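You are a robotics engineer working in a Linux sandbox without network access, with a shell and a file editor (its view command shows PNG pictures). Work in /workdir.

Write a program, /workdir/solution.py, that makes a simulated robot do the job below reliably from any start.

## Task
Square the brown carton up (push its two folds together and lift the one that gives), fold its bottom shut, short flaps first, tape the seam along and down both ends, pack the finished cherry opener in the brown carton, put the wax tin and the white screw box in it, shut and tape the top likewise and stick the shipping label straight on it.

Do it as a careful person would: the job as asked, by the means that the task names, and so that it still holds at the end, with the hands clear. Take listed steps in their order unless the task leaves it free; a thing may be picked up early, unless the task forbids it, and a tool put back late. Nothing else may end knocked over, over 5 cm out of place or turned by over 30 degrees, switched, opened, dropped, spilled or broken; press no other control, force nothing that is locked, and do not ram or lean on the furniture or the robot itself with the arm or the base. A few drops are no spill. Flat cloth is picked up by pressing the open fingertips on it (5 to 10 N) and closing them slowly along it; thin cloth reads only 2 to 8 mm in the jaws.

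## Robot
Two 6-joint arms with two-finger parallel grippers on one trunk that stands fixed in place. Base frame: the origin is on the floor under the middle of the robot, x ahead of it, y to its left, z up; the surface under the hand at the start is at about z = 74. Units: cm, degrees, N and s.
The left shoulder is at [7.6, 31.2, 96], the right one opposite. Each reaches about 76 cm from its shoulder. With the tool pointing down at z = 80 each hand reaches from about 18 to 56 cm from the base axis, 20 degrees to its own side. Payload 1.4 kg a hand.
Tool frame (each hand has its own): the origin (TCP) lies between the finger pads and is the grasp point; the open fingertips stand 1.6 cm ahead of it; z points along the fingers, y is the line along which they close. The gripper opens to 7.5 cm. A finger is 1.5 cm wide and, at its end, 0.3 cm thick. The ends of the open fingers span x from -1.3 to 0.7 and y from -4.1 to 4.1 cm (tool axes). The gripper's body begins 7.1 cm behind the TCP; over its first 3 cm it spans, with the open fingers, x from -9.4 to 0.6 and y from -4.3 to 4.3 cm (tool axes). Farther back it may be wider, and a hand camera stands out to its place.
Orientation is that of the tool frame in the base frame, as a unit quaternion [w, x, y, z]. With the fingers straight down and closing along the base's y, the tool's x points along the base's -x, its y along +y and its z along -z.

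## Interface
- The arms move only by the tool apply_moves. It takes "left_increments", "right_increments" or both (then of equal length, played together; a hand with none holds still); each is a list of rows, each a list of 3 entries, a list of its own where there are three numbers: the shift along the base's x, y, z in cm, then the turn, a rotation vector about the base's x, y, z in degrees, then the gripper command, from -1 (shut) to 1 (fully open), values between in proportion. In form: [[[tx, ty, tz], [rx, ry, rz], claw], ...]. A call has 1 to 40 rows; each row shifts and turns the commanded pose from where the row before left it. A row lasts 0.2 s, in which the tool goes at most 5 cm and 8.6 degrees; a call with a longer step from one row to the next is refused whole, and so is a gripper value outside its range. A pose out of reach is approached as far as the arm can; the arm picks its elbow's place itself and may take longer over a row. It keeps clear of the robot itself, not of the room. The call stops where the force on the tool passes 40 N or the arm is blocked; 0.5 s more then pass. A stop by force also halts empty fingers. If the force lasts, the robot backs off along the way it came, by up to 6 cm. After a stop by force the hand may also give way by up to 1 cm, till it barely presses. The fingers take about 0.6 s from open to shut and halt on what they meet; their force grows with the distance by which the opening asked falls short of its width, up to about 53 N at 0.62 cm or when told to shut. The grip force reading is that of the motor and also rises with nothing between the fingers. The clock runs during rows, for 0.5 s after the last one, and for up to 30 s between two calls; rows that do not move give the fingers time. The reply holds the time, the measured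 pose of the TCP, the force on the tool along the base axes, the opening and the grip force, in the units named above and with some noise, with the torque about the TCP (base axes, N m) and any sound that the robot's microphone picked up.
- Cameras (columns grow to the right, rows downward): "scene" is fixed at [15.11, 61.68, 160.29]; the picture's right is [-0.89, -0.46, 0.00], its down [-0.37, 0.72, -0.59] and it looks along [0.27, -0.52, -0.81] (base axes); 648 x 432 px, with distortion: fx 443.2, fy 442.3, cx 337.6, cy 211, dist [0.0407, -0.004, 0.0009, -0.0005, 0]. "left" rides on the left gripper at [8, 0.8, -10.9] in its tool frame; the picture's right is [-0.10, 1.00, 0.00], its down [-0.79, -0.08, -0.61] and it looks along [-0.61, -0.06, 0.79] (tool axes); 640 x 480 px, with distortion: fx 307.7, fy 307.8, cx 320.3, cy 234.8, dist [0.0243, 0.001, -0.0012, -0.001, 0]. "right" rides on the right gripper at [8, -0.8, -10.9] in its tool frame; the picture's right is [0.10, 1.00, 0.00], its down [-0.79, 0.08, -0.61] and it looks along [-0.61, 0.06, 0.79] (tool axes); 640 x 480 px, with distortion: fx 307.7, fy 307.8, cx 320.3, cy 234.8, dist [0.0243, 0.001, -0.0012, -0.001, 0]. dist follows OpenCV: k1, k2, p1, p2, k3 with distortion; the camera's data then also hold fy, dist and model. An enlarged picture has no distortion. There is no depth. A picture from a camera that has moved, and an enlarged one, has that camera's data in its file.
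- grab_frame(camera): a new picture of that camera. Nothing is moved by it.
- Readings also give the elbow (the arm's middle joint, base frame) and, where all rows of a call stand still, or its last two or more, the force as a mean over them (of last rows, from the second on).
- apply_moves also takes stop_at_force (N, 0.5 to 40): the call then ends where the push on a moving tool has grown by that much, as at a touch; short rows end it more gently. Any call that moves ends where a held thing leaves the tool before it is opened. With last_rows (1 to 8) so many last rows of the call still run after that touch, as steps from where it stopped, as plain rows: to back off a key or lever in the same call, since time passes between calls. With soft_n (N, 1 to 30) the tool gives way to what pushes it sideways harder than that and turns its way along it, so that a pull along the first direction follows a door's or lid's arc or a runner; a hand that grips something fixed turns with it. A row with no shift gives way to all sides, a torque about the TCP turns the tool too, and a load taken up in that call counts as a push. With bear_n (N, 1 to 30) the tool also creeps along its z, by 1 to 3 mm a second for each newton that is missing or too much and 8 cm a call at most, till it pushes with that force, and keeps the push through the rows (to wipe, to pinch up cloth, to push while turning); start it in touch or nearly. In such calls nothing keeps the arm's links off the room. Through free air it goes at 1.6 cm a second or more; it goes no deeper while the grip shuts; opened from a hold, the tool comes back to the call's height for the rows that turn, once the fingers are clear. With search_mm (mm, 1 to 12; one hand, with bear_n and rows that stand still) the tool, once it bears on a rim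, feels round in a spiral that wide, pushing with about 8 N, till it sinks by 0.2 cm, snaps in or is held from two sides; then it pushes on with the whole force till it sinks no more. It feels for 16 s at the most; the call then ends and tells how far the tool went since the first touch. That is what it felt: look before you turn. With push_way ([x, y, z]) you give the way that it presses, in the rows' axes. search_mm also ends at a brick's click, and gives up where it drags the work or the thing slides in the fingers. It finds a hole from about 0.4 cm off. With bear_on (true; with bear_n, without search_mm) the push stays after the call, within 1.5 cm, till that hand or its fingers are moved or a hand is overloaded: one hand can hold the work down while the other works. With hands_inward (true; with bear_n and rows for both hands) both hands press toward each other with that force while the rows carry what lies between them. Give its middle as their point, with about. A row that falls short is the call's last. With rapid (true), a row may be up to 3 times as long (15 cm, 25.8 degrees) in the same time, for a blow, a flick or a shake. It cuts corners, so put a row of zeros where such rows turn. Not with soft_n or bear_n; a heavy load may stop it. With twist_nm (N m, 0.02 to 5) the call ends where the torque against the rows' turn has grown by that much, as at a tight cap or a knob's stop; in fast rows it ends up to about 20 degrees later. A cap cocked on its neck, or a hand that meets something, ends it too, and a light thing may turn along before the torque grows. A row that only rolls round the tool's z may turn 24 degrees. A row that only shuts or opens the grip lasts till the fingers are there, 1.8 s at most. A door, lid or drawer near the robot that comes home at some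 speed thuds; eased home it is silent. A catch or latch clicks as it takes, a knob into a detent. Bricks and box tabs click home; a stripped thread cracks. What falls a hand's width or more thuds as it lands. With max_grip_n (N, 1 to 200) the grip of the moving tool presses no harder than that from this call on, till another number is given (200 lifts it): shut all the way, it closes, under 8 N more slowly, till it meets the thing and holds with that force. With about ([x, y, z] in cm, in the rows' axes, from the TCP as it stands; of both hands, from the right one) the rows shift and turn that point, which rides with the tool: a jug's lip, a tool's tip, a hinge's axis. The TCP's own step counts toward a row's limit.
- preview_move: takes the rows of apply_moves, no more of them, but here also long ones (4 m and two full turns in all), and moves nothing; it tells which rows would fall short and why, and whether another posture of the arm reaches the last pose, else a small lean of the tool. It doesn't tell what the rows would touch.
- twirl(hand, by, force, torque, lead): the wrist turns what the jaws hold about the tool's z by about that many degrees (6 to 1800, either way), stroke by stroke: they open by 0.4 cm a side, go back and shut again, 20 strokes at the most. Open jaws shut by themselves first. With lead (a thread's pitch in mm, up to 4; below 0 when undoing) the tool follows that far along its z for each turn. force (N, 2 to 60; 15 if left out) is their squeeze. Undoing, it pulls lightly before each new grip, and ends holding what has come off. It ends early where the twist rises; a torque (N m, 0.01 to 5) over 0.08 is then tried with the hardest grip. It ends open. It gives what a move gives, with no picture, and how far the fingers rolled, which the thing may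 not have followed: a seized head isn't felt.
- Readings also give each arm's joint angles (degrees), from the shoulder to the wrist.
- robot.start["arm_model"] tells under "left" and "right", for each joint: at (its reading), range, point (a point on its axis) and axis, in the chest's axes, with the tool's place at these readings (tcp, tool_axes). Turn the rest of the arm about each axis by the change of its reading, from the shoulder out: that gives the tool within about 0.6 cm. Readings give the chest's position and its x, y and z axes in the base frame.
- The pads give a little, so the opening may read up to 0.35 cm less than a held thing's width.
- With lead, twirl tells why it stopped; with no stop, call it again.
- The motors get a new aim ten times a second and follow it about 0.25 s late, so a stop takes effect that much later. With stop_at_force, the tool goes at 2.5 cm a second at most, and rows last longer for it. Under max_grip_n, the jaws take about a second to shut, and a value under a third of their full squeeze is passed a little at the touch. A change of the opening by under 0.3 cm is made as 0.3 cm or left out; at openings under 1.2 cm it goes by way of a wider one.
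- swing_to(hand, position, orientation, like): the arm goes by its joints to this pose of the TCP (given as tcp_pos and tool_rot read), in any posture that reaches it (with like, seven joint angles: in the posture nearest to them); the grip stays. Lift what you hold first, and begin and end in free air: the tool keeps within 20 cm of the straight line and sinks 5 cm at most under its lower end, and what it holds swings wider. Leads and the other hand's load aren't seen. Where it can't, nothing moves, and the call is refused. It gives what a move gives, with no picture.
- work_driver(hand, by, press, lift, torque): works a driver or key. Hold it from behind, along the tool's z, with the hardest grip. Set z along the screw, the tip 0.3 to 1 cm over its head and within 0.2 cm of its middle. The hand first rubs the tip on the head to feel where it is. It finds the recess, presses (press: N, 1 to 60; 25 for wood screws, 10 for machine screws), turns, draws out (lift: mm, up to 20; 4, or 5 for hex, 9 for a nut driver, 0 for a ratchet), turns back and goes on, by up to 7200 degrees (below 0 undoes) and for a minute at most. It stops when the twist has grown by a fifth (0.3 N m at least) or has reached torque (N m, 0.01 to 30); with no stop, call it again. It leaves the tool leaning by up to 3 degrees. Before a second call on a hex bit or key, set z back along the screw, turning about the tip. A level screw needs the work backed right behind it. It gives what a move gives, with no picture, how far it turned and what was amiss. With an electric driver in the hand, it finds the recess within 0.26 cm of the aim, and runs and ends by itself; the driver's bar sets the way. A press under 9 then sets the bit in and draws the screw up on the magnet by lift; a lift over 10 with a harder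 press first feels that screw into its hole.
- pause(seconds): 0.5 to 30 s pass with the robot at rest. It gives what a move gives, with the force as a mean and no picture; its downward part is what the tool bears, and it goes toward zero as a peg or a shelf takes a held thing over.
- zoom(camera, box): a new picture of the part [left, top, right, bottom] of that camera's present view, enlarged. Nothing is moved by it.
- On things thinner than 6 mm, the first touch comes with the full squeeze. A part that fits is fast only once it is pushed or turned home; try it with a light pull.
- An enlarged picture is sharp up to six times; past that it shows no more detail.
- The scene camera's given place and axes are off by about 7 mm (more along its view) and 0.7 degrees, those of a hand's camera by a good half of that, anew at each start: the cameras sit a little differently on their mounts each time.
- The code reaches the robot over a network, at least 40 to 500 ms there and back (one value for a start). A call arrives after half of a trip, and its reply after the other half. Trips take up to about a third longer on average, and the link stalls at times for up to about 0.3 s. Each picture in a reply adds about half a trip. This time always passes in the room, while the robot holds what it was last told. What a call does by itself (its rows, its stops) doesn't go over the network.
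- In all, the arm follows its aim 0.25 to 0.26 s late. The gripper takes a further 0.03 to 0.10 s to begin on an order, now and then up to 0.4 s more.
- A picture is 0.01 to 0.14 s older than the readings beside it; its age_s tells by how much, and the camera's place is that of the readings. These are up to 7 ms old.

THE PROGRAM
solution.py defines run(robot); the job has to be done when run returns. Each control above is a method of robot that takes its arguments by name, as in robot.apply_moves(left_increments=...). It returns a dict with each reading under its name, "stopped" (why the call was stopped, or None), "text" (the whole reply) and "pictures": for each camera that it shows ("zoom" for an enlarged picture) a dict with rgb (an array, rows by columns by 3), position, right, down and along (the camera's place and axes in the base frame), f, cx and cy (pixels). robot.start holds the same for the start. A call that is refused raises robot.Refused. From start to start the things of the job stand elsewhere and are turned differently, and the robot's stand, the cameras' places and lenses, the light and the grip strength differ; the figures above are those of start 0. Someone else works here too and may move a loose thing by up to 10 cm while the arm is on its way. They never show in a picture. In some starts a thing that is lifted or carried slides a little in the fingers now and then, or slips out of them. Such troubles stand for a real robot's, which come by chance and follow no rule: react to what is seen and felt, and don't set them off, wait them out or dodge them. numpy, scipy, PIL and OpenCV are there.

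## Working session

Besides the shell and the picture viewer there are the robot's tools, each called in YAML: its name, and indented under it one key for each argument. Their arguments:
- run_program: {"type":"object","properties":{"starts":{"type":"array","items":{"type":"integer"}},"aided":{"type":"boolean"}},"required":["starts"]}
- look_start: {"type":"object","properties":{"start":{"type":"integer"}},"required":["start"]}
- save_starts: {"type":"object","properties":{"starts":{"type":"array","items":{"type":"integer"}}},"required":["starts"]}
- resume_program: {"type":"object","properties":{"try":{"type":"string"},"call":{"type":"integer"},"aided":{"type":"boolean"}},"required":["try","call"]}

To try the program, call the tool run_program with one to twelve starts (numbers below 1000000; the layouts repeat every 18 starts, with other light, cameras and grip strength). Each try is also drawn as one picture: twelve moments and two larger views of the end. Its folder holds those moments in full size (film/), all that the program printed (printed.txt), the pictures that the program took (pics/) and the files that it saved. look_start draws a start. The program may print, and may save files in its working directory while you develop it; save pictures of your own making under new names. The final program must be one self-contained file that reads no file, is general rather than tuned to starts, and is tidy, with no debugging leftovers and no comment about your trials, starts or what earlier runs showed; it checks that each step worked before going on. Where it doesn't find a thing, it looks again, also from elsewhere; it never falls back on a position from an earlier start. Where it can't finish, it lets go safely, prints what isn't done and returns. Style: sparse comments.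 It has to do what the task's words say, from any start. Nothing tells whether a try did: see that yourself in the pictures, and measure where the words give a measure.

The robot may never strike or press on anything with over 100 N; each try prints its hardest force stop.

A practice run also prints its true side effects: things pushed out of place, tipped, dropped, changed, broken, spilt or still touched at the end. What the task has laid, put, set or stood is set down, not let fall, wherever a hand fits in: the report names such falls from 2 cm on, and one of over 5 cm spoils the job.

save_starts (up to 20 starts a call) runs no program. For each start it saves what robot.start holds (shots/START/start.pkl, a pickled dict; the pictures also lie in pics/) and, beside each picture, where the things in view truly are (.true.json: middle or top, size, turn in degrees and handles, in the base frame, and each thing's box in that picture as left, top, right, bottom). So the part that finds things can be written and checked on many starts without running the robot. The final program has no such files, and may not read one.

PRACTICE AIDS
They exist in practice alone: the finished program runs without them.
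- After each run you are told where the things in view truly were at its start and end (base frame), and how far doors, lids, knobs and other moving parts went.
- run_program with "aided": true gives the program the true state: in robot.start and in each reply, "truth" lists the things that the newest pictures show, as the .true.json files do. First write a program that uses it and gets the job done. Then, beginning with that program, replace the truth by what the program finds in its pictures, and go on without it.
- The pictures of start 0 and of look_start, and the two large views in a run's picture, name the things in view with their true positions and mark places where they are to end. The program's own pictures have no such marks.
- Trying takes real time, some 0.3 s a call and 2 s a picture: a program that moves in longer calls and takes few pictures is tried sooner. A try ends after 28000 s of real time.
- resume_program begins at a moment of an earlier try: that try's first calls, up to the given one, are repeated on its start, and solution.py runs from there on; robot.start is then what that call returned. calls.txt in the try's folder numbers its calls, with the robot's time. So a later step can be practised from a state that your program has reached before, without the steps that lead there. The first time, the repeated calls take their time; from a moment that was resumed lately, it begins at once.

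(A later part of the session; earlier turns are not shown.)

```bash
cd /workdir && cat src/30_vision.py src/40_things.py src/50_eyes.py
```

```text
# ---------------------------------------------------------------- pictures

def hand_solids(opening):
    finger = np.array([(0.7, 0, 1.6), (-1.3, 0, 1.6), (-1.3, 0.4, 1.6), (0.7, 0.4, 1.6), (0.8, 0, -7.1),
                       (-9.4, 0, -7.1), (0.8, 2.8, -6.5), (0.8, 2.6, -4.5), (-4, 3, -5)]) + (0, opening / 2, 0)
    return [block((-9.5, 1.5), (-5.75, 5.75), (-14.7, -6.9))] + [Solid(HERE, finger * (1, s, 1), None) for s in (1, -1)]


class View:
    """An undistorted picture with the pose of its camera."""

    def __init__(self, picture, cast=(0, 0)):
        self.f, self.mid, self.cast = picture["f"], vec(picture["cx"], picture["cy"]), cast
        ideal = np.array([[self.f, 0, self.mid[0]], [0, self.f, self.mid[1]], [0, 0, 1]])
        lens = ideal.copy()
        lens[1, 1] = picture.get("fy", self.f)
        height, width = picture["rgb"].shape[:2]
        u, v = cv2.initUndistortRectifyMap(lens, np.array(picture.get("dist", [0.0] * 5)), None, ideal, (width, height), cv2.CV_32F)
        rgb = cv2.remap(np.ascontiguousarray(picture["rgb"]), u, v, cv2.INTER_LINEAR, borderMode=cv2.BORDER_REPLICATE)
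        self.rgb = cv2.GaussianBlur(rgb, (0, 0), 0.8)
        self.size = vec(width, height)
        self.hidden = self.rim = (u < 0) | (v < 0) | (u > width - 1) | (v > height - 1)
        ahead = unit(vec(*picture["along"]))
        down = unit(np.cross(ahead, picture["right"]))
        self.pose = at(*picture["position"])
        self.pose[:3, :3] = vec(np.cross(down, ahead), down, ahead)

    def tones(self):
        """Log ratios of red to green and of green to blue, and brightness."""
        r, g, b = cv2.split(np.log(self.rgb + np.float32(6)))
        return r - g - np.float32(self.cast[0]), g - b - np.float32(self.cast[1]), np.exp(np.maximum(np.maximum(r, g), b)) - 6

    def edges(self):
        light = np.log(self.rgb[..., 0] + np.float32(20))
        return ramp(cv2.morphologyEx(light, cv2.MORPH_GRADIENT, np.ones((5, 5))), 0.12, 0.24)

    def project(self, points):
        d = (points - pos(self.pose)) @ self.pose[:3, :3]
        return self.mid + self.f * d[..., :2] / np.maximum(d[..., 2:], 1e-3)

    def ray(self, uv):
        xy = (uv - self.mid) / self.f
        return along(self.pose, vec(xy[..., 0], xy[..., 1], 1))

    def paint(self, solids, grow=0):
        mask = np.zeros(self.rim.shape, np.uint8)
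        for solid in solids:
            points = corners([solid])
            depth = (points - pos(self.pose)) @ self.pose[:3, 2] - 1
            ahead, behind = points[depth > 0], points[depth <= 0]
            if len(ahead):
                share = depth[depth > 0][:, None] / (depth[depth > 0][:, None] - depth[depth <= 0])
                cuts = ahead[:, None] + (behind - ahead[:, None]) * share[..., None]
                uv = self.project(np.vstack([ahead, cuts.reshape(-1, 3)]))
                cv2.fillConvexPoly(mask, cv2.convexHull(np.round(uv * 8).astype(np.int32)), 1, shift=3)
        return (cv2.dilate(mask, np.ones((2 * grow + 1,) * 2, np.uint8)) if grow else mask) > 0

    def paint_balls(self, centres, radii):
        mask = np.zeros(self.rim.shape, np.uint8)
        depths = (centres - pos(self.pose)) @ self.pose[:3, 2]
        for uv, radius, depth in zip(self.project(centres), radii, depths):
            if depth > radius:
                cv2.circle(mask, (int(uv[0]), int(uv[1])), int(self.f * radius / depth) + 4, 1, -1)
        return mask > 0


def sample(image, uv, outside=0.0):
    places = np.clip(uv, -9, 9999).astype(np.float32).reshape(-1, uv.shape[-2], 2)
    got = cv2.remap(np.asarray(image, np.float32), places, None, cv2.INTER_LINEAR, borderValue=outside)
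    return got.reshape(uv.shape[:-1] + image.shape[2:])


def shown(views, colour, points):
    """For each point, how well the views that see it agree with a colour, and how many do see it."""
    total, count = 0, 0
    for view in views:
        uv = view.project(points)
        seen = sample(view.hidden, uv, 1.0) == 0
        total, count = total + seen * sample(colour(*view.tones()), uv), count + seen
    return total / np.maximum(count, 1), count


def outline(view, solids, pitch=6):
    """Points on the solids' common silhouette, as corner pairs and shares between them, with outward normals."""
    points = corners(solids)
    firsts = np.cumsum([0] + [len(s.corners) for s in solids])
    edges = np.vstack([s.edges + k for s, k in zip(solids, firsts)])
    span = norm(np.diff(view.project(points)[edges], axis=1)[:, 0], axis=1)
    count = np.clip(np.round(span / pitch), span > 2.5, 80).astype(int)
    pairs = np.repeat(edges, count, axis=0)
    share = np.concatenate([(np.arange(n) + 0.5) / max(n, 1) for n in count])[:, None]
    a, b = points[pairs[:, 0]], points[pairs[:, 1]]
    marks = a + (b - a) * share
    uv = view.project(marks)
    normal = unit((view.project(marks + (b - a) * 1e-3) - uv)[:, ::-1] * (1, -1))
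    if not len(uv):
        return pairs, share, normal
    one, other = sample(view.paint(solids), np.array([uv + 1.5 * normal, uv - 1.5 * normal]))
    keep = (np.abs(one - other) > 0.7) & ((marks - pos(view.pose)) @ view.pose[:3, 2] > 3)
    keep &= np.all((uv > 6) & (uv < view.size - 7), axis=1)
    return pairs[keep], share[keep], (normal * np.sign(other - one)[:, None])[keep]


def find_edges(view, score, uv, normal, reach):
    """How far along each normal the thing ends in the picture, whether it does, and whether that could be seen."""
    steps = np.arange(-reach - 4, reach + 5)
    lines = uv[:, None] + normal[:, None] * steps[:, None]
    inside, hidden = sample(score, lines) / 255, sample(view.hidden, lines, 1.0) > 0
    k = np.arange(4, len(steps) - 4)
    drop = (inside[:, k - 2] + inside[:, k - 3] - inside[:, k + 2] - inside[:, k + 3]) / 2
    drop[hidden[:, k - 4] | hidden[:, k] | hidden[:, k + 4]] = 0
    change = norm(np.gradient(sample(view.rgb, lines), axis=1), axis=2)
    sharp = change[:, k] / (change[:, k] + 15)
    best = np.argmax((drop > 0.4) * (drop + sharp) * (1 - 0.35 * np.abs(steps[k]) / reach), axis=1)
    rows = np.arange(len(uv))
    near = k[best][:, None] + np.arange(-2, 3)
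    weight = change[rows[:, None], near] ** 2 + 1e-6
    return (steps[near] * weight).sum(1) / weight.sum(1), drop[rows, best] > 0.4, ~hidden[:, reach:reach + 9].any(1)


def fit(views, model, guess, spread, reaches=(24, 14, 8, 4, 3), start=None):
    """Fit a model's silhouettes to pictures; model(x) gives solids by their colour and may move the cameras.

    Returns the parameters and the share of the visible outline that matches."""
    guess, spread = np.array(guess, float), np.array(spread, float)
    x = np.array(guess if start is None else start, float)
    free = np.flatnonzero(spread)
    scores = [(view, colour, (255 * colour(*view.tones())).astype(np.uint8)) for view in views for colour in model(x)]

    def seen(x):
        points = {colour: corners(solids) for colour, solids in model(x).items()}
        return [view.project(points[colour][pairs[:, 0]] * (1 - share) + points[colour][pairs[:, 1]] * share)
                for (view, colour, _), (pairs, share, _) in zip(scores, marks)]

    def across(x):
        return np.concatenate([(uv * mark[2]).sum(1) for uv, mark in zip(seen(x), marks)])

    for reach in reaches:
        parts = model(x)
        marks = [outline(view, parts[colour]) for view, colour, _ in scores]
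        found = [find_edges(view, score, uv, mark[2], reach)
                 for (view, _, score), uv, mark in zip(scores, seen(x), marks) if len(uv)]
        if not found:
            return x, 0.0
        gap, good, clear = (np.concatenate(part) for part in zip(*found))
        now = across(x)
        slope = np.column_stack([across(x + np.eye(len(x))[i] * spread[i] * 0.01) - now for i in free]) * 100
        step = np.zeros(len(free))
        for scale in (reach, reach / 2, reach / 4, reach / 4):
            weight = good / (1 + ((gap - slope @ step) / scale) ** 2) / (2 + reach / 2) ** 2
            step = np.linalg.solve(slope.T @ (slope * weight[:, None]) + np.eye(len(free)),
                                   slope.T @ (weight * gap) - (x - guess)[free] / spread[free])
        x[free] += step * spread[free]
    size = norm(np.ptp(corners(sum(model(x).values(), [])), axis=0))
    return x, np.sum(good & (np.abs(gap - slope @ step) < 0.7 * reach)) / max(clear.sum(), 2 * size)


def search(views, colour, solids, height, xs, ys, yaws, taken=(), count=3, cell=0.5):
    """The likeliest places (x, y, yaw) of a shape whose section at this height has a colour."""
    X, Y = np.meshgrid(np.arange(*xs, cell), np.arange(*ys, cell))
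    score, seen = shown(views, colour, vec(X, Y, height))
    for solid in taken:
        score[distance(vec(X, Y, np.c_[[0.5, 3]][..., None] + TABLE), solid).min(0) < 0.7] = 0
    plan = ((score - 0.4) * (seen > 0)).astype(np.float32)
    half = int(norm(corners(solids)[:, :2], axis=1).max() / cell) + 5
    matches = []
    for angle in yaws:
        shape = np.zeros((2 * half + 1,) * 2, np.float32)
        for solid in placed(rz(angle), solids):
            cv2.fillConvexPoly(shape, cv2.convexHull(np.round(corners([solid])[:, :2] / cell + half).astype(np.int32)), 1)
        ring = cv2.dilate(shape, np.ones((9, 9), np.uint8)) - cv2.dilate(shape, np.ones((3, 3), np.uint8))
        matches.append(cv2.filter2D(plan, -1, shape / shape.sum() - 0.7 * ring / ring.sum(), borderType=cv2.BORDER_CONSTANT))
    best, angles = np.max(matches, 0), np.argmax(matches, 0)
    places = []
    for _ in range(count):
        k = best.argmax()
        places.append(vec(X.flat[k], Y.flat[k], yaws[angles.flat[k]]))
        best[np.hypot(X - X.flat[k], Y - Y.flat[k]) < 4] = -9
    return places


# ---------------------------------------------------------------- things

TABLE, TABLE_HALF = 74.0, vec(31.5, 47.3)
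TABLE_TOP = block((-90, 150), (-150, 150), (0, TABLE))


def brown(red, yellow, bright):
    return ramp(red + yellow, 0.2, 0.36) * ramp(red, 0.0, 0.08) * ramp(bright, 25, 45)


def cherry(red, yellow, bright):
    return ramp(red, 0.24, 0.32) * ramp(red - 0.7 * yellow, 0, 0.06)


def green(red, yellow, bright):
    return ramp(-red, 0.03, 0.09) * ramp(yellow - red, 0.08, 0.16) * ramp(yellow, -0.08, 0)


def blue(red, yellow, bright):
    return ramp(-red - yellow, 0.25, 0.5) * ramp(-yellow, 0.05, 0.2)


def orange(red, yellow, bright):
    return ramp(yellow, 0.38, 0.5) * ramp(red, 0.16, 0.24)


def lemon(red, yellow, bright):
    return ramp(yellow - 2 * np.abs(red), 0.05, 0.25) * ramp(yellow, 0.25, 0.45)


def white(red, yellow, bright):
    return ramp(-np.abs(red) - np.abs(yellow), -0.24, -0.14) * ramp(bright, 105, 165)


def white_or_blue(red, yellow, bright):
    return (1 - green(red, yellow, bright)) * ramp(-red - yellow, -0.25, -0.12) * ramp(bright + 60 * np.minimum(yellow, 0), 55, 85)


def on_table(x):
    return at(x[0], x[1], TABLE) @ rz(x[2])


BOARD, FLAT = 0.36, 2
LONG, WIDE, HIGH, FLAP = 30.0, 16.4, 12.1, 8.3
LYING = WIDE / 2 + BOARD


def carton_solids(shear=90, bottom=(0, 0, 0, 0), top=(0, 0, 0, 0)):
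    """The carton about its middle, front wall toward -z, bottom toward -x. Flap angles: front, left, back, right."""
    wall, solids = at(0, (WIDE * sincos(shear)[1] - LONG) / 2, -WIDE / 2), []
    for i, (length, bend) in enumerate(((LONG, 180 - shear), (WIDE, shear)) * 2):
        half = HIGH / 2 - BOARD * (i % 2)
        solids.append(block((-HIGH / 2, HIGH / 2), (-0.1, length + 0.1), (-BOARD, 0), wall))
        for end, angles in ((-1, bottom), (1, top)):
            solids.append(block((0, end * FLAP), (0.15, length - 0.15), (-BOARD / 2, BOARD / 2),
                                wall @ at(end * half, 0, -BOARD / 2) @ ry(-end * angles[i])))
        wall = wall @ at(y=length) @ rx(bend)
    return solids


# The gun lying on its side plate: the roller stands on the origin, the handle points toward -x.
GUN_RISE, HANDLE_Y = 2.9, 3.45
HANDLE = prism([(HANDLE_Y + y, GUN_RISE + z) for s in (1, -1) for y, z in s * vec([1.1, 0.7, -0.7, -1.1], [1.45, 1.85, 1.85, 1.45])],
               -29.4, -16.8, rz(90) @ rx(90))
ROLL, HUB, ROLLER = drum(-10.6, 5.95, 5.4, 0.5, 5.3), drum(-10.6, 5.95, 3.4, 5.3, 5.4), drum(0, 0, 1.2, 0.5, 5.3, 10)
LEADER = prism([(-6.3, 9.1), (-6.4, 9), (-1.1, -0.5), (-1, -0.4)], 0.5, 5.3)

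OPENER_SIDE = np.array([(-13.9, 3), (-13, 5.5), (-11, 6.6), (-8, 7.25), (-5, 7), (-2, 6.3), (1, 5.1), (3.5, 3.9),
                        (5.3, 2.55), (10, 2.45), (11.5, 3.3), (13, 3.1), (13.8, 2)])
OPENER = [prism(np.vstack([part, part[::-1] * (1, -1)]), 0, 1.9) for part in (OPENER_SIDE[:9], OPENER_SIDE[8:10], OPENER_SIDE[9:])]
TIN_HIGH = 2.2
TIN, BOX = drum(0, 0, 2.5, 0, TIN_HIGH), block((-2.75, 2.75), (-2, 2), (0, 2))
LABEL_RISE = 7.5
LABEL = block((-5.7, 5.7), (-3.8, 3.8), (LABEL_RISE, LABEL_RISE + 0.02))

# looks: solids by colour; mark: what is searched for first, and at which height; bulk: what the arms keep off.
Kind = namedtuple("Kind", "looks mark yaws bulk")
KINDS = {
    "table": Kind({green: [block(*np.outer(TABLE_HALF, (-1, 1)), (-0.02, 0))]}, None, [0],
                  [block((-150, 60), (-90, -47.3), (-60, 150)), block((32, 60), (-90, 90), (-60, 150)),
                   block((-14, 60), (47.3, 120), (-60, 16.5)), block((12, 60), (49, 120), (0, 34))]),
    "leaflet": Kind({white: [block((0, 0.3), (-21, 21), (0, 29.7), ry(27))]}, (white, [block((0, 2.5), (-21, 21), (0, 1))], 0),
                    np.arange(-24, 25, 3), [block((0, 12), (-21, 21), (0, 29.7), ry(27))]),
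    "gun": Kind({blue: [HANDLE, HUB], orange: [ROLL]}, (blue, [HANDLE, HUB], 4.8), np.arange(0, 360, 5),
                [HANDLE, block((-6, 1.2), (-1.2, 4), (0, 5.8))]
                + [block((-5, 5), (-2.7, 2.7), (0, 5.4), at(-10.6, 5.95) @ rz(angle)) for angle in (0, 60, 120)]),
    "opener": Kind({brown: OPENER}, None, np.arange(0, 360, 6), OPENER + [block((-6, -1), (-6.6, 6.6), (0, 4.1))]),
    "tin": Kind({lemon: [TIN]}, None, [0], [TIN]),
    "label": Kind({white: [LABEL]}, None, np.arange(-60, 61, 6), [LABEL]),
    "box": Kind({white_or_blue: [BOX]}, (white_or_blue, [BOX], 1), np.arange(0, 180, 15), [BOX]),
}
FEEDER = block((-3.3, 8.5), (-6, 6), (0, LABEL_RISE))


# ---------------------------------------------------------------- looking

# Varied postures of the right arm that face the table; the left arm takes their mirror images.
SURVEY = np.array([(7, 2, 116, 60, 11, -50), (66, -11, 153, -4, -43, -75), (50, 32, 79, 60, -9, 6),
                   (64, 25, 88, 78, -21, 99), (-4, -20, 152, 37, 56, 46), (0, -38, 116, 79, 31, 26)])
UNSEEN = [block((0, 100), (-60, 60), (0, 84)), block((48, 100), (-36, 31), (0, 101)), block((27, 100), (35, 90), (0, 95)),
          block((52, 100), (38, 90), (0, 108)), block((-90, 100), (-90, -42.5), (0, 200))]


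class Eyes(Motion):
    """Finds things with the hand cameras."""

    def __init__(self, robot):
        super().__init__(robot)
        for arm in self.arms:
            arm.camera = inv(arm.pose) @ View(robot.start["pictures"][arm.name]).pose
            arm.cast = np.zeros(2)
        self.place = {}

    def snap(self, arm):
        time.sleep(0.25)  # pictures are older than the readings, so let the arm come to rest
        view = View(self.robot.grab_frame(camera=arm.name)["pictures"][arm.name], arm.cast)
        other = self.other(arm)
        view.arm, view.raw, view.opening, view.other = arm, arm.raw, arm.opening, (other.raw, other.opening)
        self.orient(view)
        return view

    def orient(self, view, show_load=False):
        """Place a view's camera and hide what the robot covers in it."""
        arm, other = view.arm, self.other(view.arm)
        hand = arm.tool(view.raw + arm.offset)
        view.pose = hand @ arm.camera
        raw, opening = view.other
        centres, radii = other.balls(raw + other.offset, opening)
        covers = np.arange(BARE_ARM if show_load else len(radii))
        if show_load and other.load:
            covers = covers[norm(centres[covers] - pos(view.pose), axis=1) < norm(pos(other.pose - view.pose)) + 2]
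        view.hidden = view.rim | view.paint(placed(hand, hand_solids(view.opening)) + [PLATFORM], 4)
        view.hidden |= view.paint_balls(centres[covers], radii[covers])

    def find_fingertips(self, arm, views):
        """Set the camera's colour cast by the grey gripper, and its place by the two open fingertips."""
        arm.cast += np.median([[tone[420:, 250:390].mean() for tone in view.tones()[:2]] for view in views], 0)
        light = np.log(np.sort([view.rgb.max(2) for view in views], 0)[-3:].mean(0) + 6)
        wedge = cv2.fillConvexPoly(np.zeros((31, 31)), np.array([(14, 13), (17, 13), (21, 30), (2, 30)]), 1)
        view, tips, rays = views[0], vec(0.35, [-4, 4], 1.6), []
        view.pose = arm.camera
        for tip, side in zip(view.project(tips), (1, -1)):
            near = tip + vec(*grid(np.arange(-60, 61), np.arange(-50, 51)))
            score = sample(cv2.filter2D(light, -1, (cv2.blur(wedge, (5, 5)) - wedge)[:, ::side]), near)
            rays.append(view.ray(np.average(near, 0, ramp(score / score.max(), 0.9, 1))))
        depths = np.linalg.lstsq(vec(-rays[0], rays[1]), tips[1] - tips[0], rcond=None)[0]
        arm.camera = at(*(tips - rays * depths[:, None]).mean(0) - pos(arm.camera)) @ arm.camera

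    def calibrate(self, views):
        """Find the flat carton, and with it how each arm and camera truly stands."""
        for arm in self.arms:
            self.find_fingertips(arm, [view for view in views if view.arm is arm])
        for view in views:
            self.orient(view)
        flat, cameras = carton_solids(FLAT), [arm.camera for arm in self.arms]

        def model(x):
            for arm, camera, own in zip(self.arms, cameras, x[3:].reshape(2, -1)):
                arm.offset, arm.base, arm.camera = own[:6].copy(), at(*own[6:9]), turn(own[9:]) @ camera
            for view in views:
                view.pose = view.arm.tool(view.raw + view.arm.offset) @ view.arm.camera
            return {brown: placed(on_table(x) @ at(z=LYING), flat)}

        place = search(views, brown, flat, TABLE, (5, 90), (-60, 50), np.arange(-44, 45, 4), count=1, cell=1.0)[0]
        spread = np.r_[4, 4, 5, np.tile([2] * 6 + [0.5] * 6, 2)]
        x, match = fit(views, model, np.r_[place, np.zeros(24)], spread, (48, 36, 24, 14, 8, 5, 4))
        if match < 0.6:
            raise Trouble("the flat carton was not found")
        for view in views:
            self.orient(view)
        return x[:3]

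    def viewpoint(self, arm, points, span=(22, 34), way=EZ, cone=40, skip=()):
        """A hand pose whose camera sees some points, above the fingers, from about a given direction."""
        count, draw, points = 3000, self.random, np.atleast_2d(points)
        target = points.mean(0)
        out = unit(unit(way) + unit(draw.randn(count, 3)) * sincos(cone)[0] * draw.rand(count, 1) ** 0.4)
        eyes = target + out * draw.uniform(*span, (count, 1))
        facing = rz(np.degrees(np.arctan2(out[:, 1], out[:, 0]))) @ ry(180 + np.degrees(np.arccos(out[:, 2])))
        cameras = at(*eyes.T) @ facing @ rz(draw.uniform(0, 360, count)) @ rx(-19 if len(points) == 1 else -12)
        poses = cameras @ inv(arm.camera)
        rating = self.rate(arm, poses, room=4)
        sight = target + (eyes - target)[:, None] * np.linspace(0.2, 1, 12)[:, None]
        for solid in [PLATFORM] + [s for name, solids in self.room.items() if name not in skip for s in solids]:
            rating[distance(sight, solid).min(1) < 1.5] *= 0.3
        x, y, z = apply(inv(cameras), points).T
        framed = ((np.abs(x) < 0.95 * z) & (np.abs(y + 0.23 * z) < 0.47 * z)).mean(0)
        merit = rating + 2 * out @ unit(way) + 4 * framed - norm(arm.solve(poses)[0] - arm.q, axis=1) / 400
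        if rating.max() < 0.15:
            raise Trouble(f"the {arm.name} camera cannot be brought there")
        return poses[np.argmax(merit - 9 * (rating < 0.15))]

    def look(self, arm, target, *where, **how):
        self.travel(arm, self.viewpoint(arm, target, *where, **how))
        arm.idle = not arm.load
        return self.snap(arm)

    def note(self, name, pose):
        self.place[name] = pose
        self.room[name] = placed(pose, KINDS[name].bulk)

    def locate(self, name, views, middle, reach, least=0.5):
        """Note where a thing lies within a region of the table; False if the views do not show it there."""
        kind = KINDS[name]
        colour, solids = next(iter(kind.looks.items()))
        colour, solids, height = kind.mark or (colour, solids, corners(solids)[:, 2].max())
        taken = [s for other, parts in self.room.items() if other not in (name, "top", "table", "feeder", "unseen") for s in parts]
        xs, ys = vec(middle[:2] - reach, middle[:2] + reach)
        places = [vec(*pos(self.place[name])[:2], yaw(self.place[name]))] if name in self.place else []
        fits = [fit(views, lambda x: {c: placed(on_table(x), parts) for c, parts in kind.looks.items()},
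                    place, (2, 2, 10 if len(kind.yaws) > 1 else 0.5), (18, 12, 8, 5, 4))
                for place in places + search(views, colour, solids, TABLE + height, xs, ys, kind.yaws, taken)]
        place, match = max(fits, key=lambda f: f[1])
        if match > least:
            self.note(name, on_table(place))
        return match > least

    def find(self, name, arm):
        """Look at a thing's last place, then ever farther round."""
        table = pos(self.place["table"])
        last = pos(self.place.get(name, self.place["table"]) @ at(*corners(KINDS[name].bulk).mean(0)))
        targets = [last] * 2 + sorted(table + vec(*grid([-14, 16], [-34, 0, 34]), 2), key=lambda p: norm(p - last))
        for k, target in enumerate(targets):
            eye = arm if k < 2 or abs(target[1]) < 20 else self.arms[int(target[1] < 0)]
            try:
                view = self.look(eye, target, (22, 34) if k == 0 else (32, 48), EZ - 0.2 * k % 0.6 * EX, 50, (name, "feeder"))
            except Trouble:
                continue
            if self.locate(name, [view], target, 30, 0.55):
                return self.place[name]
        raise Trouble(f"the {name} was not found")

    def find_table(self, views):
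        """Things cover most of the table, so start from how far its colour extends."""
        points = vec(*np.meshgrid(np.arange(5, 100, 0.5), np.arange(-70, 70, 0.5)), TABLE)
        share, count = shown(views, green, points)
        (_, right), (far, left) = np.percentile(points[share * count > 1.5, :2], (0.5, 99.5), axis=0)
        place, match = fit(views, lambda x: {green: placed(on_table(x), KINDS["table"].looks[green])},
                           (far - TABLE_HALF[0], (left + right) / 2, 0), (4, 2, 2), (30, 18, 12, 8, 5))
        if match < 0.15:
            raise Trouble("the table's edges were not found")
        self.note("table", on_table(place))

    def survey(self):
        self.room, views = {"unseen": UNSEEN, "top": [TABLE_TOP]}, []
        for arm in self.arms:
            self.rest(arm)
        for arm in self.arms:
            for q in SURVEY * vec(-arm.side, 1, 1, 1, -arm.side, -arm.side):
                self.travel(arm, arm.tool(q))
                views.append(self.snap(arm))
            for x in (36, 64):
                views.append(self.look(arm, vec(x, 35 * arm.side - 4, TABLE), (36, 50), cone=50, skip=("unseen",)))
            self.rest(arm)
        carton = self.calibrate(views)
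        self.room["carton"] = placed(on_table(carton) @ at(z=LYING), carton_solids(FLAT))
        self.find_table(views)
        found = {name: self.locate(name, views, pos(self.place["table"]), TABLE_HALF + 1, 0.45) for name in list(KINDS)[1:]}
        if found["leaflet"]:
            del self.room["unseen"]
        for name in found:
            if not found[name]:
                self.find(name, self.left)
        self.room.pop("unseen", None)
        self.room["feeder"] = placed(self.place["label"], [FEEDER])
        return carton
```

```bash
cd /workdir && cat src/60_carton.py
```

```text
# ---------------------------------------------------------------- the carton

WORK_SPOT = vec(37, 0)
RISE = {1: HIGH / 2 + FLAP, 0: LYING, -1: HIGH / 2 + BOARD}  # by quarter turns: bottom up, lying, upright
SHEAR, FLAPS, LONG_FLAPS, SHORT_FLAPS = 3, [4, 5, 6, 7], [4, 6], [5, 7]
FORK = 2.0  # with one fingertip on the table, this opening sets the other level with the raised fold


def lean(arm, pitch, inward, camera=1):
    """A hand set by its fingertips, leaning in from its own side, the camera outside (1) or inside (-1)."""
    return ry(pitch) @ rz(-arm.side * inward) @ ry(90) @ rz(90 * arm.side * camera) @ BY_TIP


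def lower_fold(shear, x):
    return at(x, (LONG + WIDE * sincos(shear)[1]) / 2)


def edge_points(solids):
    ends = np.vstack([corners([solid])[solid.edges] for solid in solids])
    points = np.linspace(ends[:, 0], ends[:, 1], 7).reshape(-1, 3)
    return points[np.unique(np.round(points / 1.5), axis=0, return_index=True)[1]]


class Carton(Eyes):
    """Shapes and turns the carton. Its state: x, y, yaw, shear, and the four flaps of the end in work."""

    def __init__(self, robot):
        super().__init__(robot)
        self.state, self.turns, self.sealed, self.packed, self.doubted = None, 0, False, {}, None

    def look_round(self):
        self.state = np.r_[self.survey(), FLAT, np.zeros(4)]

    def shape(self, shear, flaps):
        return carton_solids(shear, *(([90] * 4, flaps) if self.sealed else (flaps, [0] * 4)))

    def standing(self, state, turns):
        return placed(on_table(state) @ at(z=RISE[turns]) @ ry(90 * turns), self.shape(state[SHEAR], state[FLAPS]))

    def note_carton(self, part=slice(0), value=0):
        self.state[part] = value
        self.room["carton"] = self.standing(self.state, self.turns)
        for name, pose in self.packed.items():
            self.room["carton"] += placed(on_table(self.state) @ pose, KINDS[name].bulk)

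    @property
    def mouth(self):
        """The middle of the upper end, at the long flaps' hinges."""
        return on_table(self.state) @ at(z=RISE[self.turns] + HIGH / 2)

    def long_flap(self, side):
        return 5 + side * self.turns

    def flap_angle(self, views, solids, flap, expected):
        """The angle at which a flap's rim lies best on the edges of brown patches."""
        own, end, length = solids[3 * (flap - 4) + 1 + self.sealed], 2 * self.sealed - 1, (LONG, WIDE)[flap % 2]
        rim = np.vstack([vec(FLAP, np.linspace(0.8, length - 0.8, 20)), vec(*grid(np.linspace(3, 7.6, 6), (0.15, length - 0.15)))])
        angles = np.arange(-6, 103, 3)
        rim, face = (apply(own.frame @ ry(end * (expected - angles)), vec(end * p[:, 0], p[:, 1], 0))
                     for p in (rim, np.clip(rim, 0.8, (FLAP - 0.7, length - 0.8))))
        total, count = 0, 0
        for view in views:
            uv, eye = view.project(rim), pos(view.pose)
            seen = (sample(view.hidden, uv, 1.0) == 0) & (norm(rim - eye, axis=2) > 15)
            seen &= ~np.any([behind(rim, eye, solid) for solid in solids if solid is not own], 0)
            total += (seen * sample(view.edges(), uv) * sample(brown(*view.tones()), view.project(face))).sum(1)
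            count += seen.sum(1)
        shut = 0.6 * (angles == 90) * (expected > 75)  # a shut flap shows hardly any rim
        score = np.maximum(total / np.maximum(count, 12), shut) + 0.1 * ramp(np.abs(angles - expected), 16, 8)
        weight = ramp(score - score.max(), -0.15, 0) * (np.abs(angles - angles[score.argmax()]) < 10)
        return weight @ angles / weight.sum()

    def fit_carton(self, views, state, turns, flaps=(), shear=2, reaches=(36, 24, 14, 8, 5, 4)):
        """The state that fits the views best, and the match. Each camera may wobble a little."""
        cameras = [view.pose for view in views]
        inside = [block((-7.5, 7.5), (-14, 14), (1, HIGH))] if turns else []

        def model(x):
            for view, camera, wobble in zip(views, cameras, x[8:].reshape(-1, 3)):
                view.pose = camera @ at(z=-30) @ turn(wobble) @ at(z=30)
            return {brown: self.standing(x, turns) + placed(on_table(x), inside)}

        wobbles = np.tile((0.25, 0.25, 0.4), len(views))
        spread = np.r_[3, 3, 8, shear, np.ones(4), wobbles]
        x, match = fit(views, model, np.r_[state, 0 * wobbles], spread, reaches)
        if len(flaps):
            x[flaps] = [self.flap_angle(views, model(x)[brown], flap, x[flap]) for flap in flaps]
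            x, match = fit(views, model, np.r_[x[:8], 0 * wobbles], spread, reaches[1:])
        model(np.r_[state, 0 * wobbles])
        return x[:8], match

    def see_carton(self, flaps=(), shears=(), tipped=False, glances=()):
        """Measure the carton and the flaps named, and return the views. It may have other shears, or have tipped."""
        eyes = [arm for arm in self.arms if not arm.load] * 2
        sides = [turns for turns in RISE if tipped and turns != self.turns and (self.sealed or turns >= 0)]
        guesses = [(np.r_[self.state[:3] + shift, shear, self.state[FLAPS]], turns)
                   for shift in sorted(vec(*grid([0, -8, 8], [0, -8, 8], [0, -30, 30])), key=norm)
                   for turns in (self.turns, *sides) for shear in (self.state[SHEAR], *shears)]
        for span, count, least in (((32, 46), len(guesses) // 3, 0.72), ((40, 55), len(guesses), 0.58)):
            views = [self.look(arm, corners(self.room["carton"]), span, vec(x, 0.6 * arm.side, 0.9), 30, ("carton",))
                     for arm, x in zip(eyes, (0, -0.45))] + list(glances)
            best = (0,)
            for k, (state, turns) in enumerate(guesses[:count]):
                if best[0] < 0.75:
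                    state, match = self.fit_carton(views, state, turns, flaps, 15 if shears else 1 if self.sealed else 4)
                    best = max(best, (match - 0.05 * (turns != self.turns) - 0.02 * (k > 0), state, turns), key=lambda b: b[0])
            if best[0] > least:
                _, self.state, self.turns = best
                self.note_carton()
                return views
        raise Trouble("the carton was not found")

    def confirm_carton(self):
        """A last glance from where the hands hover. A doubt that a full look has laid to rest is not raised again."""
        views = [self.snap(arm) for arm in self.arms if not arm.load]
        state, match = self.fit_carton(views, self.state, self.turns, reaches=(30, 16, 10, 7))
        doubted, self.doubted = self.doubted, None
        if (match < 0.4 or norm(state[:2] - self.state[:2]) > 2.3) and (doubted is None or norm(doubted - self.state[:2]) > 1):
            self.doubted = self.state[:2].copy()
            raise Trouble("the carton is not where it was")

    def gap(self, points, skip=("carton",)):
        """The least gap between each stack of points and what stands on or over the table."""
        solids = [PLATFORM] + [s for name, parts in self.room.items() if name not in ("top", *skip) for s in parts]
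        return np.min([distance(points, solid).min(-1) for solid in solids], 0)

    def footing(self, spots):
        """By how much the standing carton would keep within the table's near edge at each spot."""
        return apply(inv(self.place["table"]), spots)[..., 0] + TABLE_HALF[0] - LYING

    def fold_pose(self, arm, frame, shear, gap=0, fork=FORK):
        """The left fingertips on the lower fold, which is the frame's origin; the right ones on the fold that rises."""
        if arm is self.left:
            slant = np.interp(shear, (20, 95, 120), (22, 35, 58))
            return frame @ at(0, 0.3 + gap, 0.15 + 0.7 * ramp(shear, 25, 50)) @ rx(-slant) @ DOWN @ BY_TIP
        s, c = sincos(shear)
        fold = frame @ at(0, -LONG - WIDE * c - gap, BOARD + WIDE * s - (0 if fork else 0.7))
        return fold @ rx(np.interp(shear, (12, 110), (21, 50)) if fork else 5) @ DOWN @ BY_TIP @ at(y=-fork / 2 - 0.3)

    def rate_folds(self, frames, shears, fork=FORK):
        return np.min([self.rate(arm, self.fold_pose(arm, frames[:, None], vec(*shears), 0.9, fork), 1.5,
                                 skip=("carton", "arms", "top"), width=width) for arm, width in zip(self.arms, (0, fork))], (0, 2))

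    def along_folds(self, shears, fork):
        """Where along the folds the hands have most room."""
        xs = np.linspace(-5, 5, 11)
        return xs[np.argmax(self.rate_folds(on_table(self.state) @ lower_fold(shears[0], xs), shears, fork) - np.abs(xs) / 40)]

    def pinch(self, frames, shear, force, press=0, gap=0):
        s, c = sincos(shear)
        push = unit(vec(0, LONG + WIDE * c, -WIDE * s)) * vec(force)
        self.move(self.left.way(self.fold_pose(self.left, frames, shear, gap), vec(0, -push[..., 1], -press)),
                  self.right.way(self.fold_pose(self.right, frames, shear, gap, self.right.width),
                                 push - vec(0, 0, press * ramp(shear, 10, 4))), step=0.8)

    def take_folds(self, shear, fork, x):
        """Set the fingertips against both folds; returns the lower fold's frame."""
        frame = on_table(self.state) @ lower_fold(shear, x)
        for arm, width in zip(self.arms, (0, fork)):
            self.travel(arm, at(z=7) @ self.fold_pose(arm, frame, shear, 0.9, fork), width)
        self.confirm_carton()
        self.pinch(frame, shear, 0, 3, 0.9)
        if max((arm.pose - arm.goal)[2, 3] for arm in self.arms) > 0.9:
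            raise Trouble("a fingertip came down on something")
        self.pinch(frame @ at(y=0.9), shear, vec(0, 7), 3)
        return frame @ at(y=0.9)

    def leave_folds(self, frame, shear, x):
        self.note_carton(slice(4), (*pos(frame @ inv(lower_fold(shear, x)))[:2], yaw(frame), shear))
        self.move(*[arm.way(at(0, arm.side, [1, 3]) @ arm.goal) for arm in self.arms])

    def square_up(self):
        shears = FLAT, 30, 60, 88
        self.see_carton(shears=shears)
        if self.state[SHEAR] < 7:
            self.slide_flat()
        if self.state[SHEAR] < 81:
            self.bend_walls(FLAT if self.state[SHEAR] < 7 else self.state[SHEAR])
            self.see_carton(shears=shears)
        if self.state[SHEAR] < 81:
            raise Trouble("the carton is not square")

    def slide_flat(self):
        """Bring the flat carton to where there is room to raise it."""
        x = self.along_folds([FLAT], 0)
        spots = on_table(np.c_[self.state[:3], grid(np.arange(29, 44), self.state[1] + np.arange(-10, 11), np.arange(-8, 9, 4))])
        sweep = edge_points(placed(at(z=LYING), carton_solids(FLAT)) + placed(at(0, WIDE / 2, LYING), carton_solids()))
        merit = np.min([np.max([self.rate_folds(spots @ lower_fold(FLAT, u), (FLAT, 30, 60)) for u in (-5, 0, 2.5, 5)], 0),
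                        self.rate_folds(spots @ lower_fold(FLAT, x), [FLAT], 0) + 0.3, self.gap(apply(spots, sweep)) / 2,
                        self.footing(pos(spots))], 0)
        k = np.argmax(merit - (norm(pos(spots)[:, :2] - (WORK_SPOT[0], self.state[1]), axis=1) + np.abs(yaw(spots))) / 50)
        if merit[0] < merit[k] - 0.2:
            first, last = self.take_folds(FLAT, 0, x), spots[k] @ lower_fold(FLAT, x)
            self.pinch(at(z=[0.7, 0.7, 0, 0]) @ [first, last, last, last], FLAT, vec(7, 7, 7, 0))
            self.leave_folds(last, FLAT, x)
            self.see_carton(shears=[30])

    def bend_walls(self, shear):
        """Push the two folds together, lift the one that gives, and bend the walls past square, since they spring back."""
        x = self.along_folds((shear, 30, 60), FORK)
        frame = self.take_folds(shear, FORK, x)
        squeeze = (10, 20, 35, 60, 130), (20, 14, 9, 7, 5)
        angles = np.linspace(shear, max(shear, 45), 14)
        self.pinch(frame, angles, np.interp(angles, *squeeze), 2 * ramp(angles, 35, 15))
        if not -4.5 < norm(pos(self.left.pose - self.right.pose)) - norm(pos(self.left.goal - self.right.goal)) < 2.2:
            self.pinch(frame, angles[::-1], 6)
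            raise Trouble("the folds did not give")

        shifts = np.arange(-14.0, 1)
        merit = np.minimum(self.rate_folds(at(y=shifts) @ frame, [130]), self.rate_folds(at(0, shifts, 3) @ frame, [86]))
        shift = shifts[np.argmax(merit - np.abs(frame[1, 3] - LONG / 2 + shifts - WORK_SPOT[1]) / 25)]
        angles = np.linspace(angles[-1], 127, 20)
        frames = at(y=shift * ramp(angles, angles[0], 108)) @ frame
        self.pinch(frames, angles, np.interp(angles, *squeeze))
        self.pause(7)
        self.pinch(frames[-1], vec(116, 106, 96, 86), vec(4, 3, 2, 0))
        self.leave_folds(frames[-1], 88, x)

    def best_spot(self, near, turns):
        """The nearest spot that leaves room round the square carton."""
        shifts = vec(*grid(np.arange(-8, 9, 0.5), np.arange(-4, 5)), 0)
        spots, points = vec(*near[:2], 0) + shifts, edge_points(self.standing(np.r_[0, 0, 0, 90, self.state[FLAPS]], turns))
        room = np.minimum(self.gap(points + spots[:, None]), 2 * self.footing(spots))
        return spots[np.argmax(np.minimum(room, 3) - 0.1 * norm(shifts, axis=1))]

    def centre_carton(self, within=2.5):
        self.slide_carton(self.best_spot(WORK_SPOT, self.turns), within)

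    def slide_carton(self, spot, within):
        if norm(spot[:2] - self.state[:2]) > within or abs(self.state[2]) > 2.5 * within:
            self.carry(spot, self.turns)

    def turning_spots(self, near, turns):
        """Where the next quarter turn is best begun and ended."""
        best = (-9,)
        for spot in [near] + sorted(vec(*grid([34, 37, 40], [-6, -3, 0, 3])), key=lambda p: norm(p - WORK_SPOT)):
            if best[0] < 0.55:
                ends = self.best_spot(spot, self.turns), self.best_spot(spot, turns)
                best = max(best, (self.plan_carry(*ends, turns)[0], ends), key=lambda b: b[0])
        return best[1]

    def turn_carton(self, turns):
        self.see_carton(tipped=True)
        while self.turns != turns:
            wanted = self.turns + np.sign(turns - self.turns)
            start, end = self.turning_spots(self.state, wanted)
            if self.plan_carry(self.state[:3], end, wanted)[0] < 0.4:
                self.slide_carton(start, 1)
            self.carry(end, wanted)
            if self.turns != wanted:
                raise Trouble("the carton did not turn over")

    def turn_upright(self):
        self.sealed = True
        self.note_carton(FLAPS, 0)
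        self.turn_carton(-1)

    def plan_carry(self, start, end, turns):
        """How well both open hands can take the carton from spot to spot with at most a quarter turn, and their ways."""
        turning = turns - self.turns
        shares = vec(0, 0, 0.25, 0.5, 0.75, 1, 1)
        tilts, points = ry(90 * (self.turns + turning * shares)), edge_points(self.shape(90, self.state[FLAPS]))
        lift = vec(0, 2, 2, 2, 2, 2, 0) * abs(turning)
        path = on_table((start + np.outer(shares, end - start)).T) @ at(z=lift - apply(tilts, points)[..., 2].min(1)) @ tilts
        shifts = np.arange(-6, 6.1, 0.5)[:, None]
        gaps = np.minimum(self.gap(apply(at(shifts * (lift > 0)) @ path, points)), 2.5)
        shifts = shifts[(gaps - 0.1 * np.abs(shifts)).argmax(0), 0]
        path = at(shifts) @ path @ inv(tilts[3]) @ at(z=2.5 if turning else 1)

        path = path[[0, 0, 0, 1, 2, 3, 4, 5, 6, 6, 6]]
        apart, squeeze = np.r_[2, np.zeros(9), 2], np.r_[0, 0, np.ones(7), 0, 0]
        pitch, inward, camera = grid(np.arange(50, 101, 5), (50, 56, 63, 72), (-1, 1))
        rating, ways = gaps.max(0).min() / 1.5, []
        for arm in self.arms:
            options = path @ at(y=arm.side * (LONG / 2 + 0.6 + apart)) @ lean(arm, pitch, inward + 2 * camera, camera)[:, None]
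            push = squeeze[:, None] * (0.7 * EZ - 8 * arm.side * path[:, :3, 1])
            own, k = self.best(arm, options, push=push, skip=("carton", "arms"), width=OPEN)
            rating, ways = min(rating, own), ways + [(arm, options[k], push)]
        return rating, ways

    def carry(self, spot, turns):
        rating, ways = self.plan_carry(self.state[:3], spot, turns)
        if rating < -0.3:
            raise Trouble("there is no room to take hold of the carton")
        for arm, poses, _ in ways:
            self.travel(arm, poses[0], OPEN)
        self.confirm_carton()
        self.settle(*self.arms, within=0.3)
        self.move(*[arm.way(poses, push) for arm, poses, push in ways], step=1.0, spin=4)
        self.turns, tipped = turns, turns != self.turns
        self.note_carton(slice(3), spot)
        self.see_carton(tipped=tipped)

    def fold_short_flaps(self):
        """Both at once, and far past level, since they spring back."""
        self.see_carton(SHORT_FLAPS)
        self.centre_carton()
        angles = np.r_[-15:165:10, 166]
        s, c = sincos(angles)
        ways = []
        for arm in self.arms:
            tips = at(0, arm.side * (LONG / 2 - 6 * s + 0.5 * c), 6 * c + 0.5 * s - 0.3)
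            ways.append(self.mouth @ tips @ lean(arm, 85, np.interp(angles, (0, 60, 100, 135, 180), (50, 40, 30, 15, -3))))
            self.travel(arm, ways[-1][0], 0)
        self.confirm_carton()
        self.move(*[arm.way(way, along(self.mouth, vec(0, -2 * arm.side * c, -2 * s))) for arm, way in zip(self.arms, ways)], step=1.3)
        self.pause(6)
        self.move(*[arm.way(way[angles > 30][::-1]) for arm, way in zip(self.arms, ways)])
        self.note_carton(SHORT_FLAPS, 92)
        self.move(*[arm.way(at(0, 4 * arm.side, 2) @ arm.goal) for arm in self.arms])
        self.see_carton(SHORT_FLAPS)
        if self.state[SHORT_FLAPS].min() < 82:
            raise Trouble("a short flap stands up")

    def fold_long_flaps(self):
        self.see_carton(LONG_FLAPS)
        for side in (1, -1):
            flap = self.long_flap(side)
            if self.state[flap] < 42:
                self.centre_carton()
                self.crease(side, max(self.state[flap], 0))
                self.see_carton([flap])
            if self.state[flap] < 42:
                raise Trouble("a long flap stands up")

    def crease(self, side, angle):
        """Fold the near (-1) or far (1) long flap with one hand, while the other props the opposite wall."""
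        (arm, prop), hinge = self.arms[::-side], self.mouth @ at(side * LYING)

        def on_flap(angle, gap=0.3):
            (s, c), radius = sincos(angle), np.interp(angle, (45, 90), (6.4, 5.2))
            return hinge @ at(side * (gap * c - radius * s), 0, radius * c + gap * s), along(hinge, vec(-side * c, 0, -s))

        tips, normals = on_flap(np.r_[angle, np.linspace(angle, 90, 7), 90], np.r_[4.3, [0.3] * 7, 7])
        overhang, slant = grid(np.arange(0, 41, 5), np.arange(25, 46, 5))
        hands, cost = lean(arm, 90 - side * overhang, slant), (np.abs(overhang - 30) + np.abs(slant - 35)) / 60
        hand = hands[self.choose(arm, tips @ hands[:, None], cost, push=normals * np.c_[[0, 6, *[10] * 6, 0]], skip=("carton", "arms"), width=0)]
        hold = self.prop_poses(prop, -side, *arm.balls(arm.solve(tips @ hand)[0], 0))
        self.travel(prop, hold[0], 0)
        self.travel(arm, tips[0] @ hand, 0)
        self.confirm_carton()
        self.settle(*self.arms, within=0.3)

        def press(angle, force):
            tip, normal = on_flap(angle)
            self.move(arm.way(tip @ hand, force * normal), prop.way(hold[1], force * normal * (-1, -1, 0)), step=0.9)
            x, _, z = apply(inv(hinge) @ arm.pose, TIP)
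            return np.degrees(np.arctan2(-side * x, z)) + 3

        force, angle = 6, press(angle, 2.5)
        for _ in range(24):  # the crease gives all at once, so push no harder than it takes to keep it going
            last, angle = angle, press(min(angle + 12, 90), force)
            force = min(force + min(0.08 * (10 - angle + last), 0.7), 13)
            if angle > 75:
                press(90, 9)
                self.pause(10)
                break
        self.move(arm.way(on_flap(min(angle, 90), 7)[0] @ hand), prop.way(hold[0]))
        self.note_carton(self.long_flap(side), 0.62 * min(angle, 84))

    def prop_poses(self, arm, side, centres, radii):
        """Before and on the near or far wall, clear of the balls that the other arm sweeps."""
        pitch, slant, roll = grid(np.arange(30, 111, 10), np.arange(15, 76, 10), np.arange(0, 181, 30))
        spots = self.mouth @ at(side * (LYING + vec(2.5, 0.5)), 0, -1.5)
        options = spots @ (lean(arm, pitch, slant) @ at(*TIP) @ rz(-arm.side * roll) @ BY_TIP)[:, None]
        apart = ball_gap(*arm.balls(arm.solve(options[:, 1])[0], 0), centres.reshape(-1, 3), np.tile(radii, len(centres)))
        return options[self.choose(arm, options, np.maximum(2 - apart, 0), push=-8 * side * EX, skip=("arms",), width=0, touch=("carton",), room=1)]
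```

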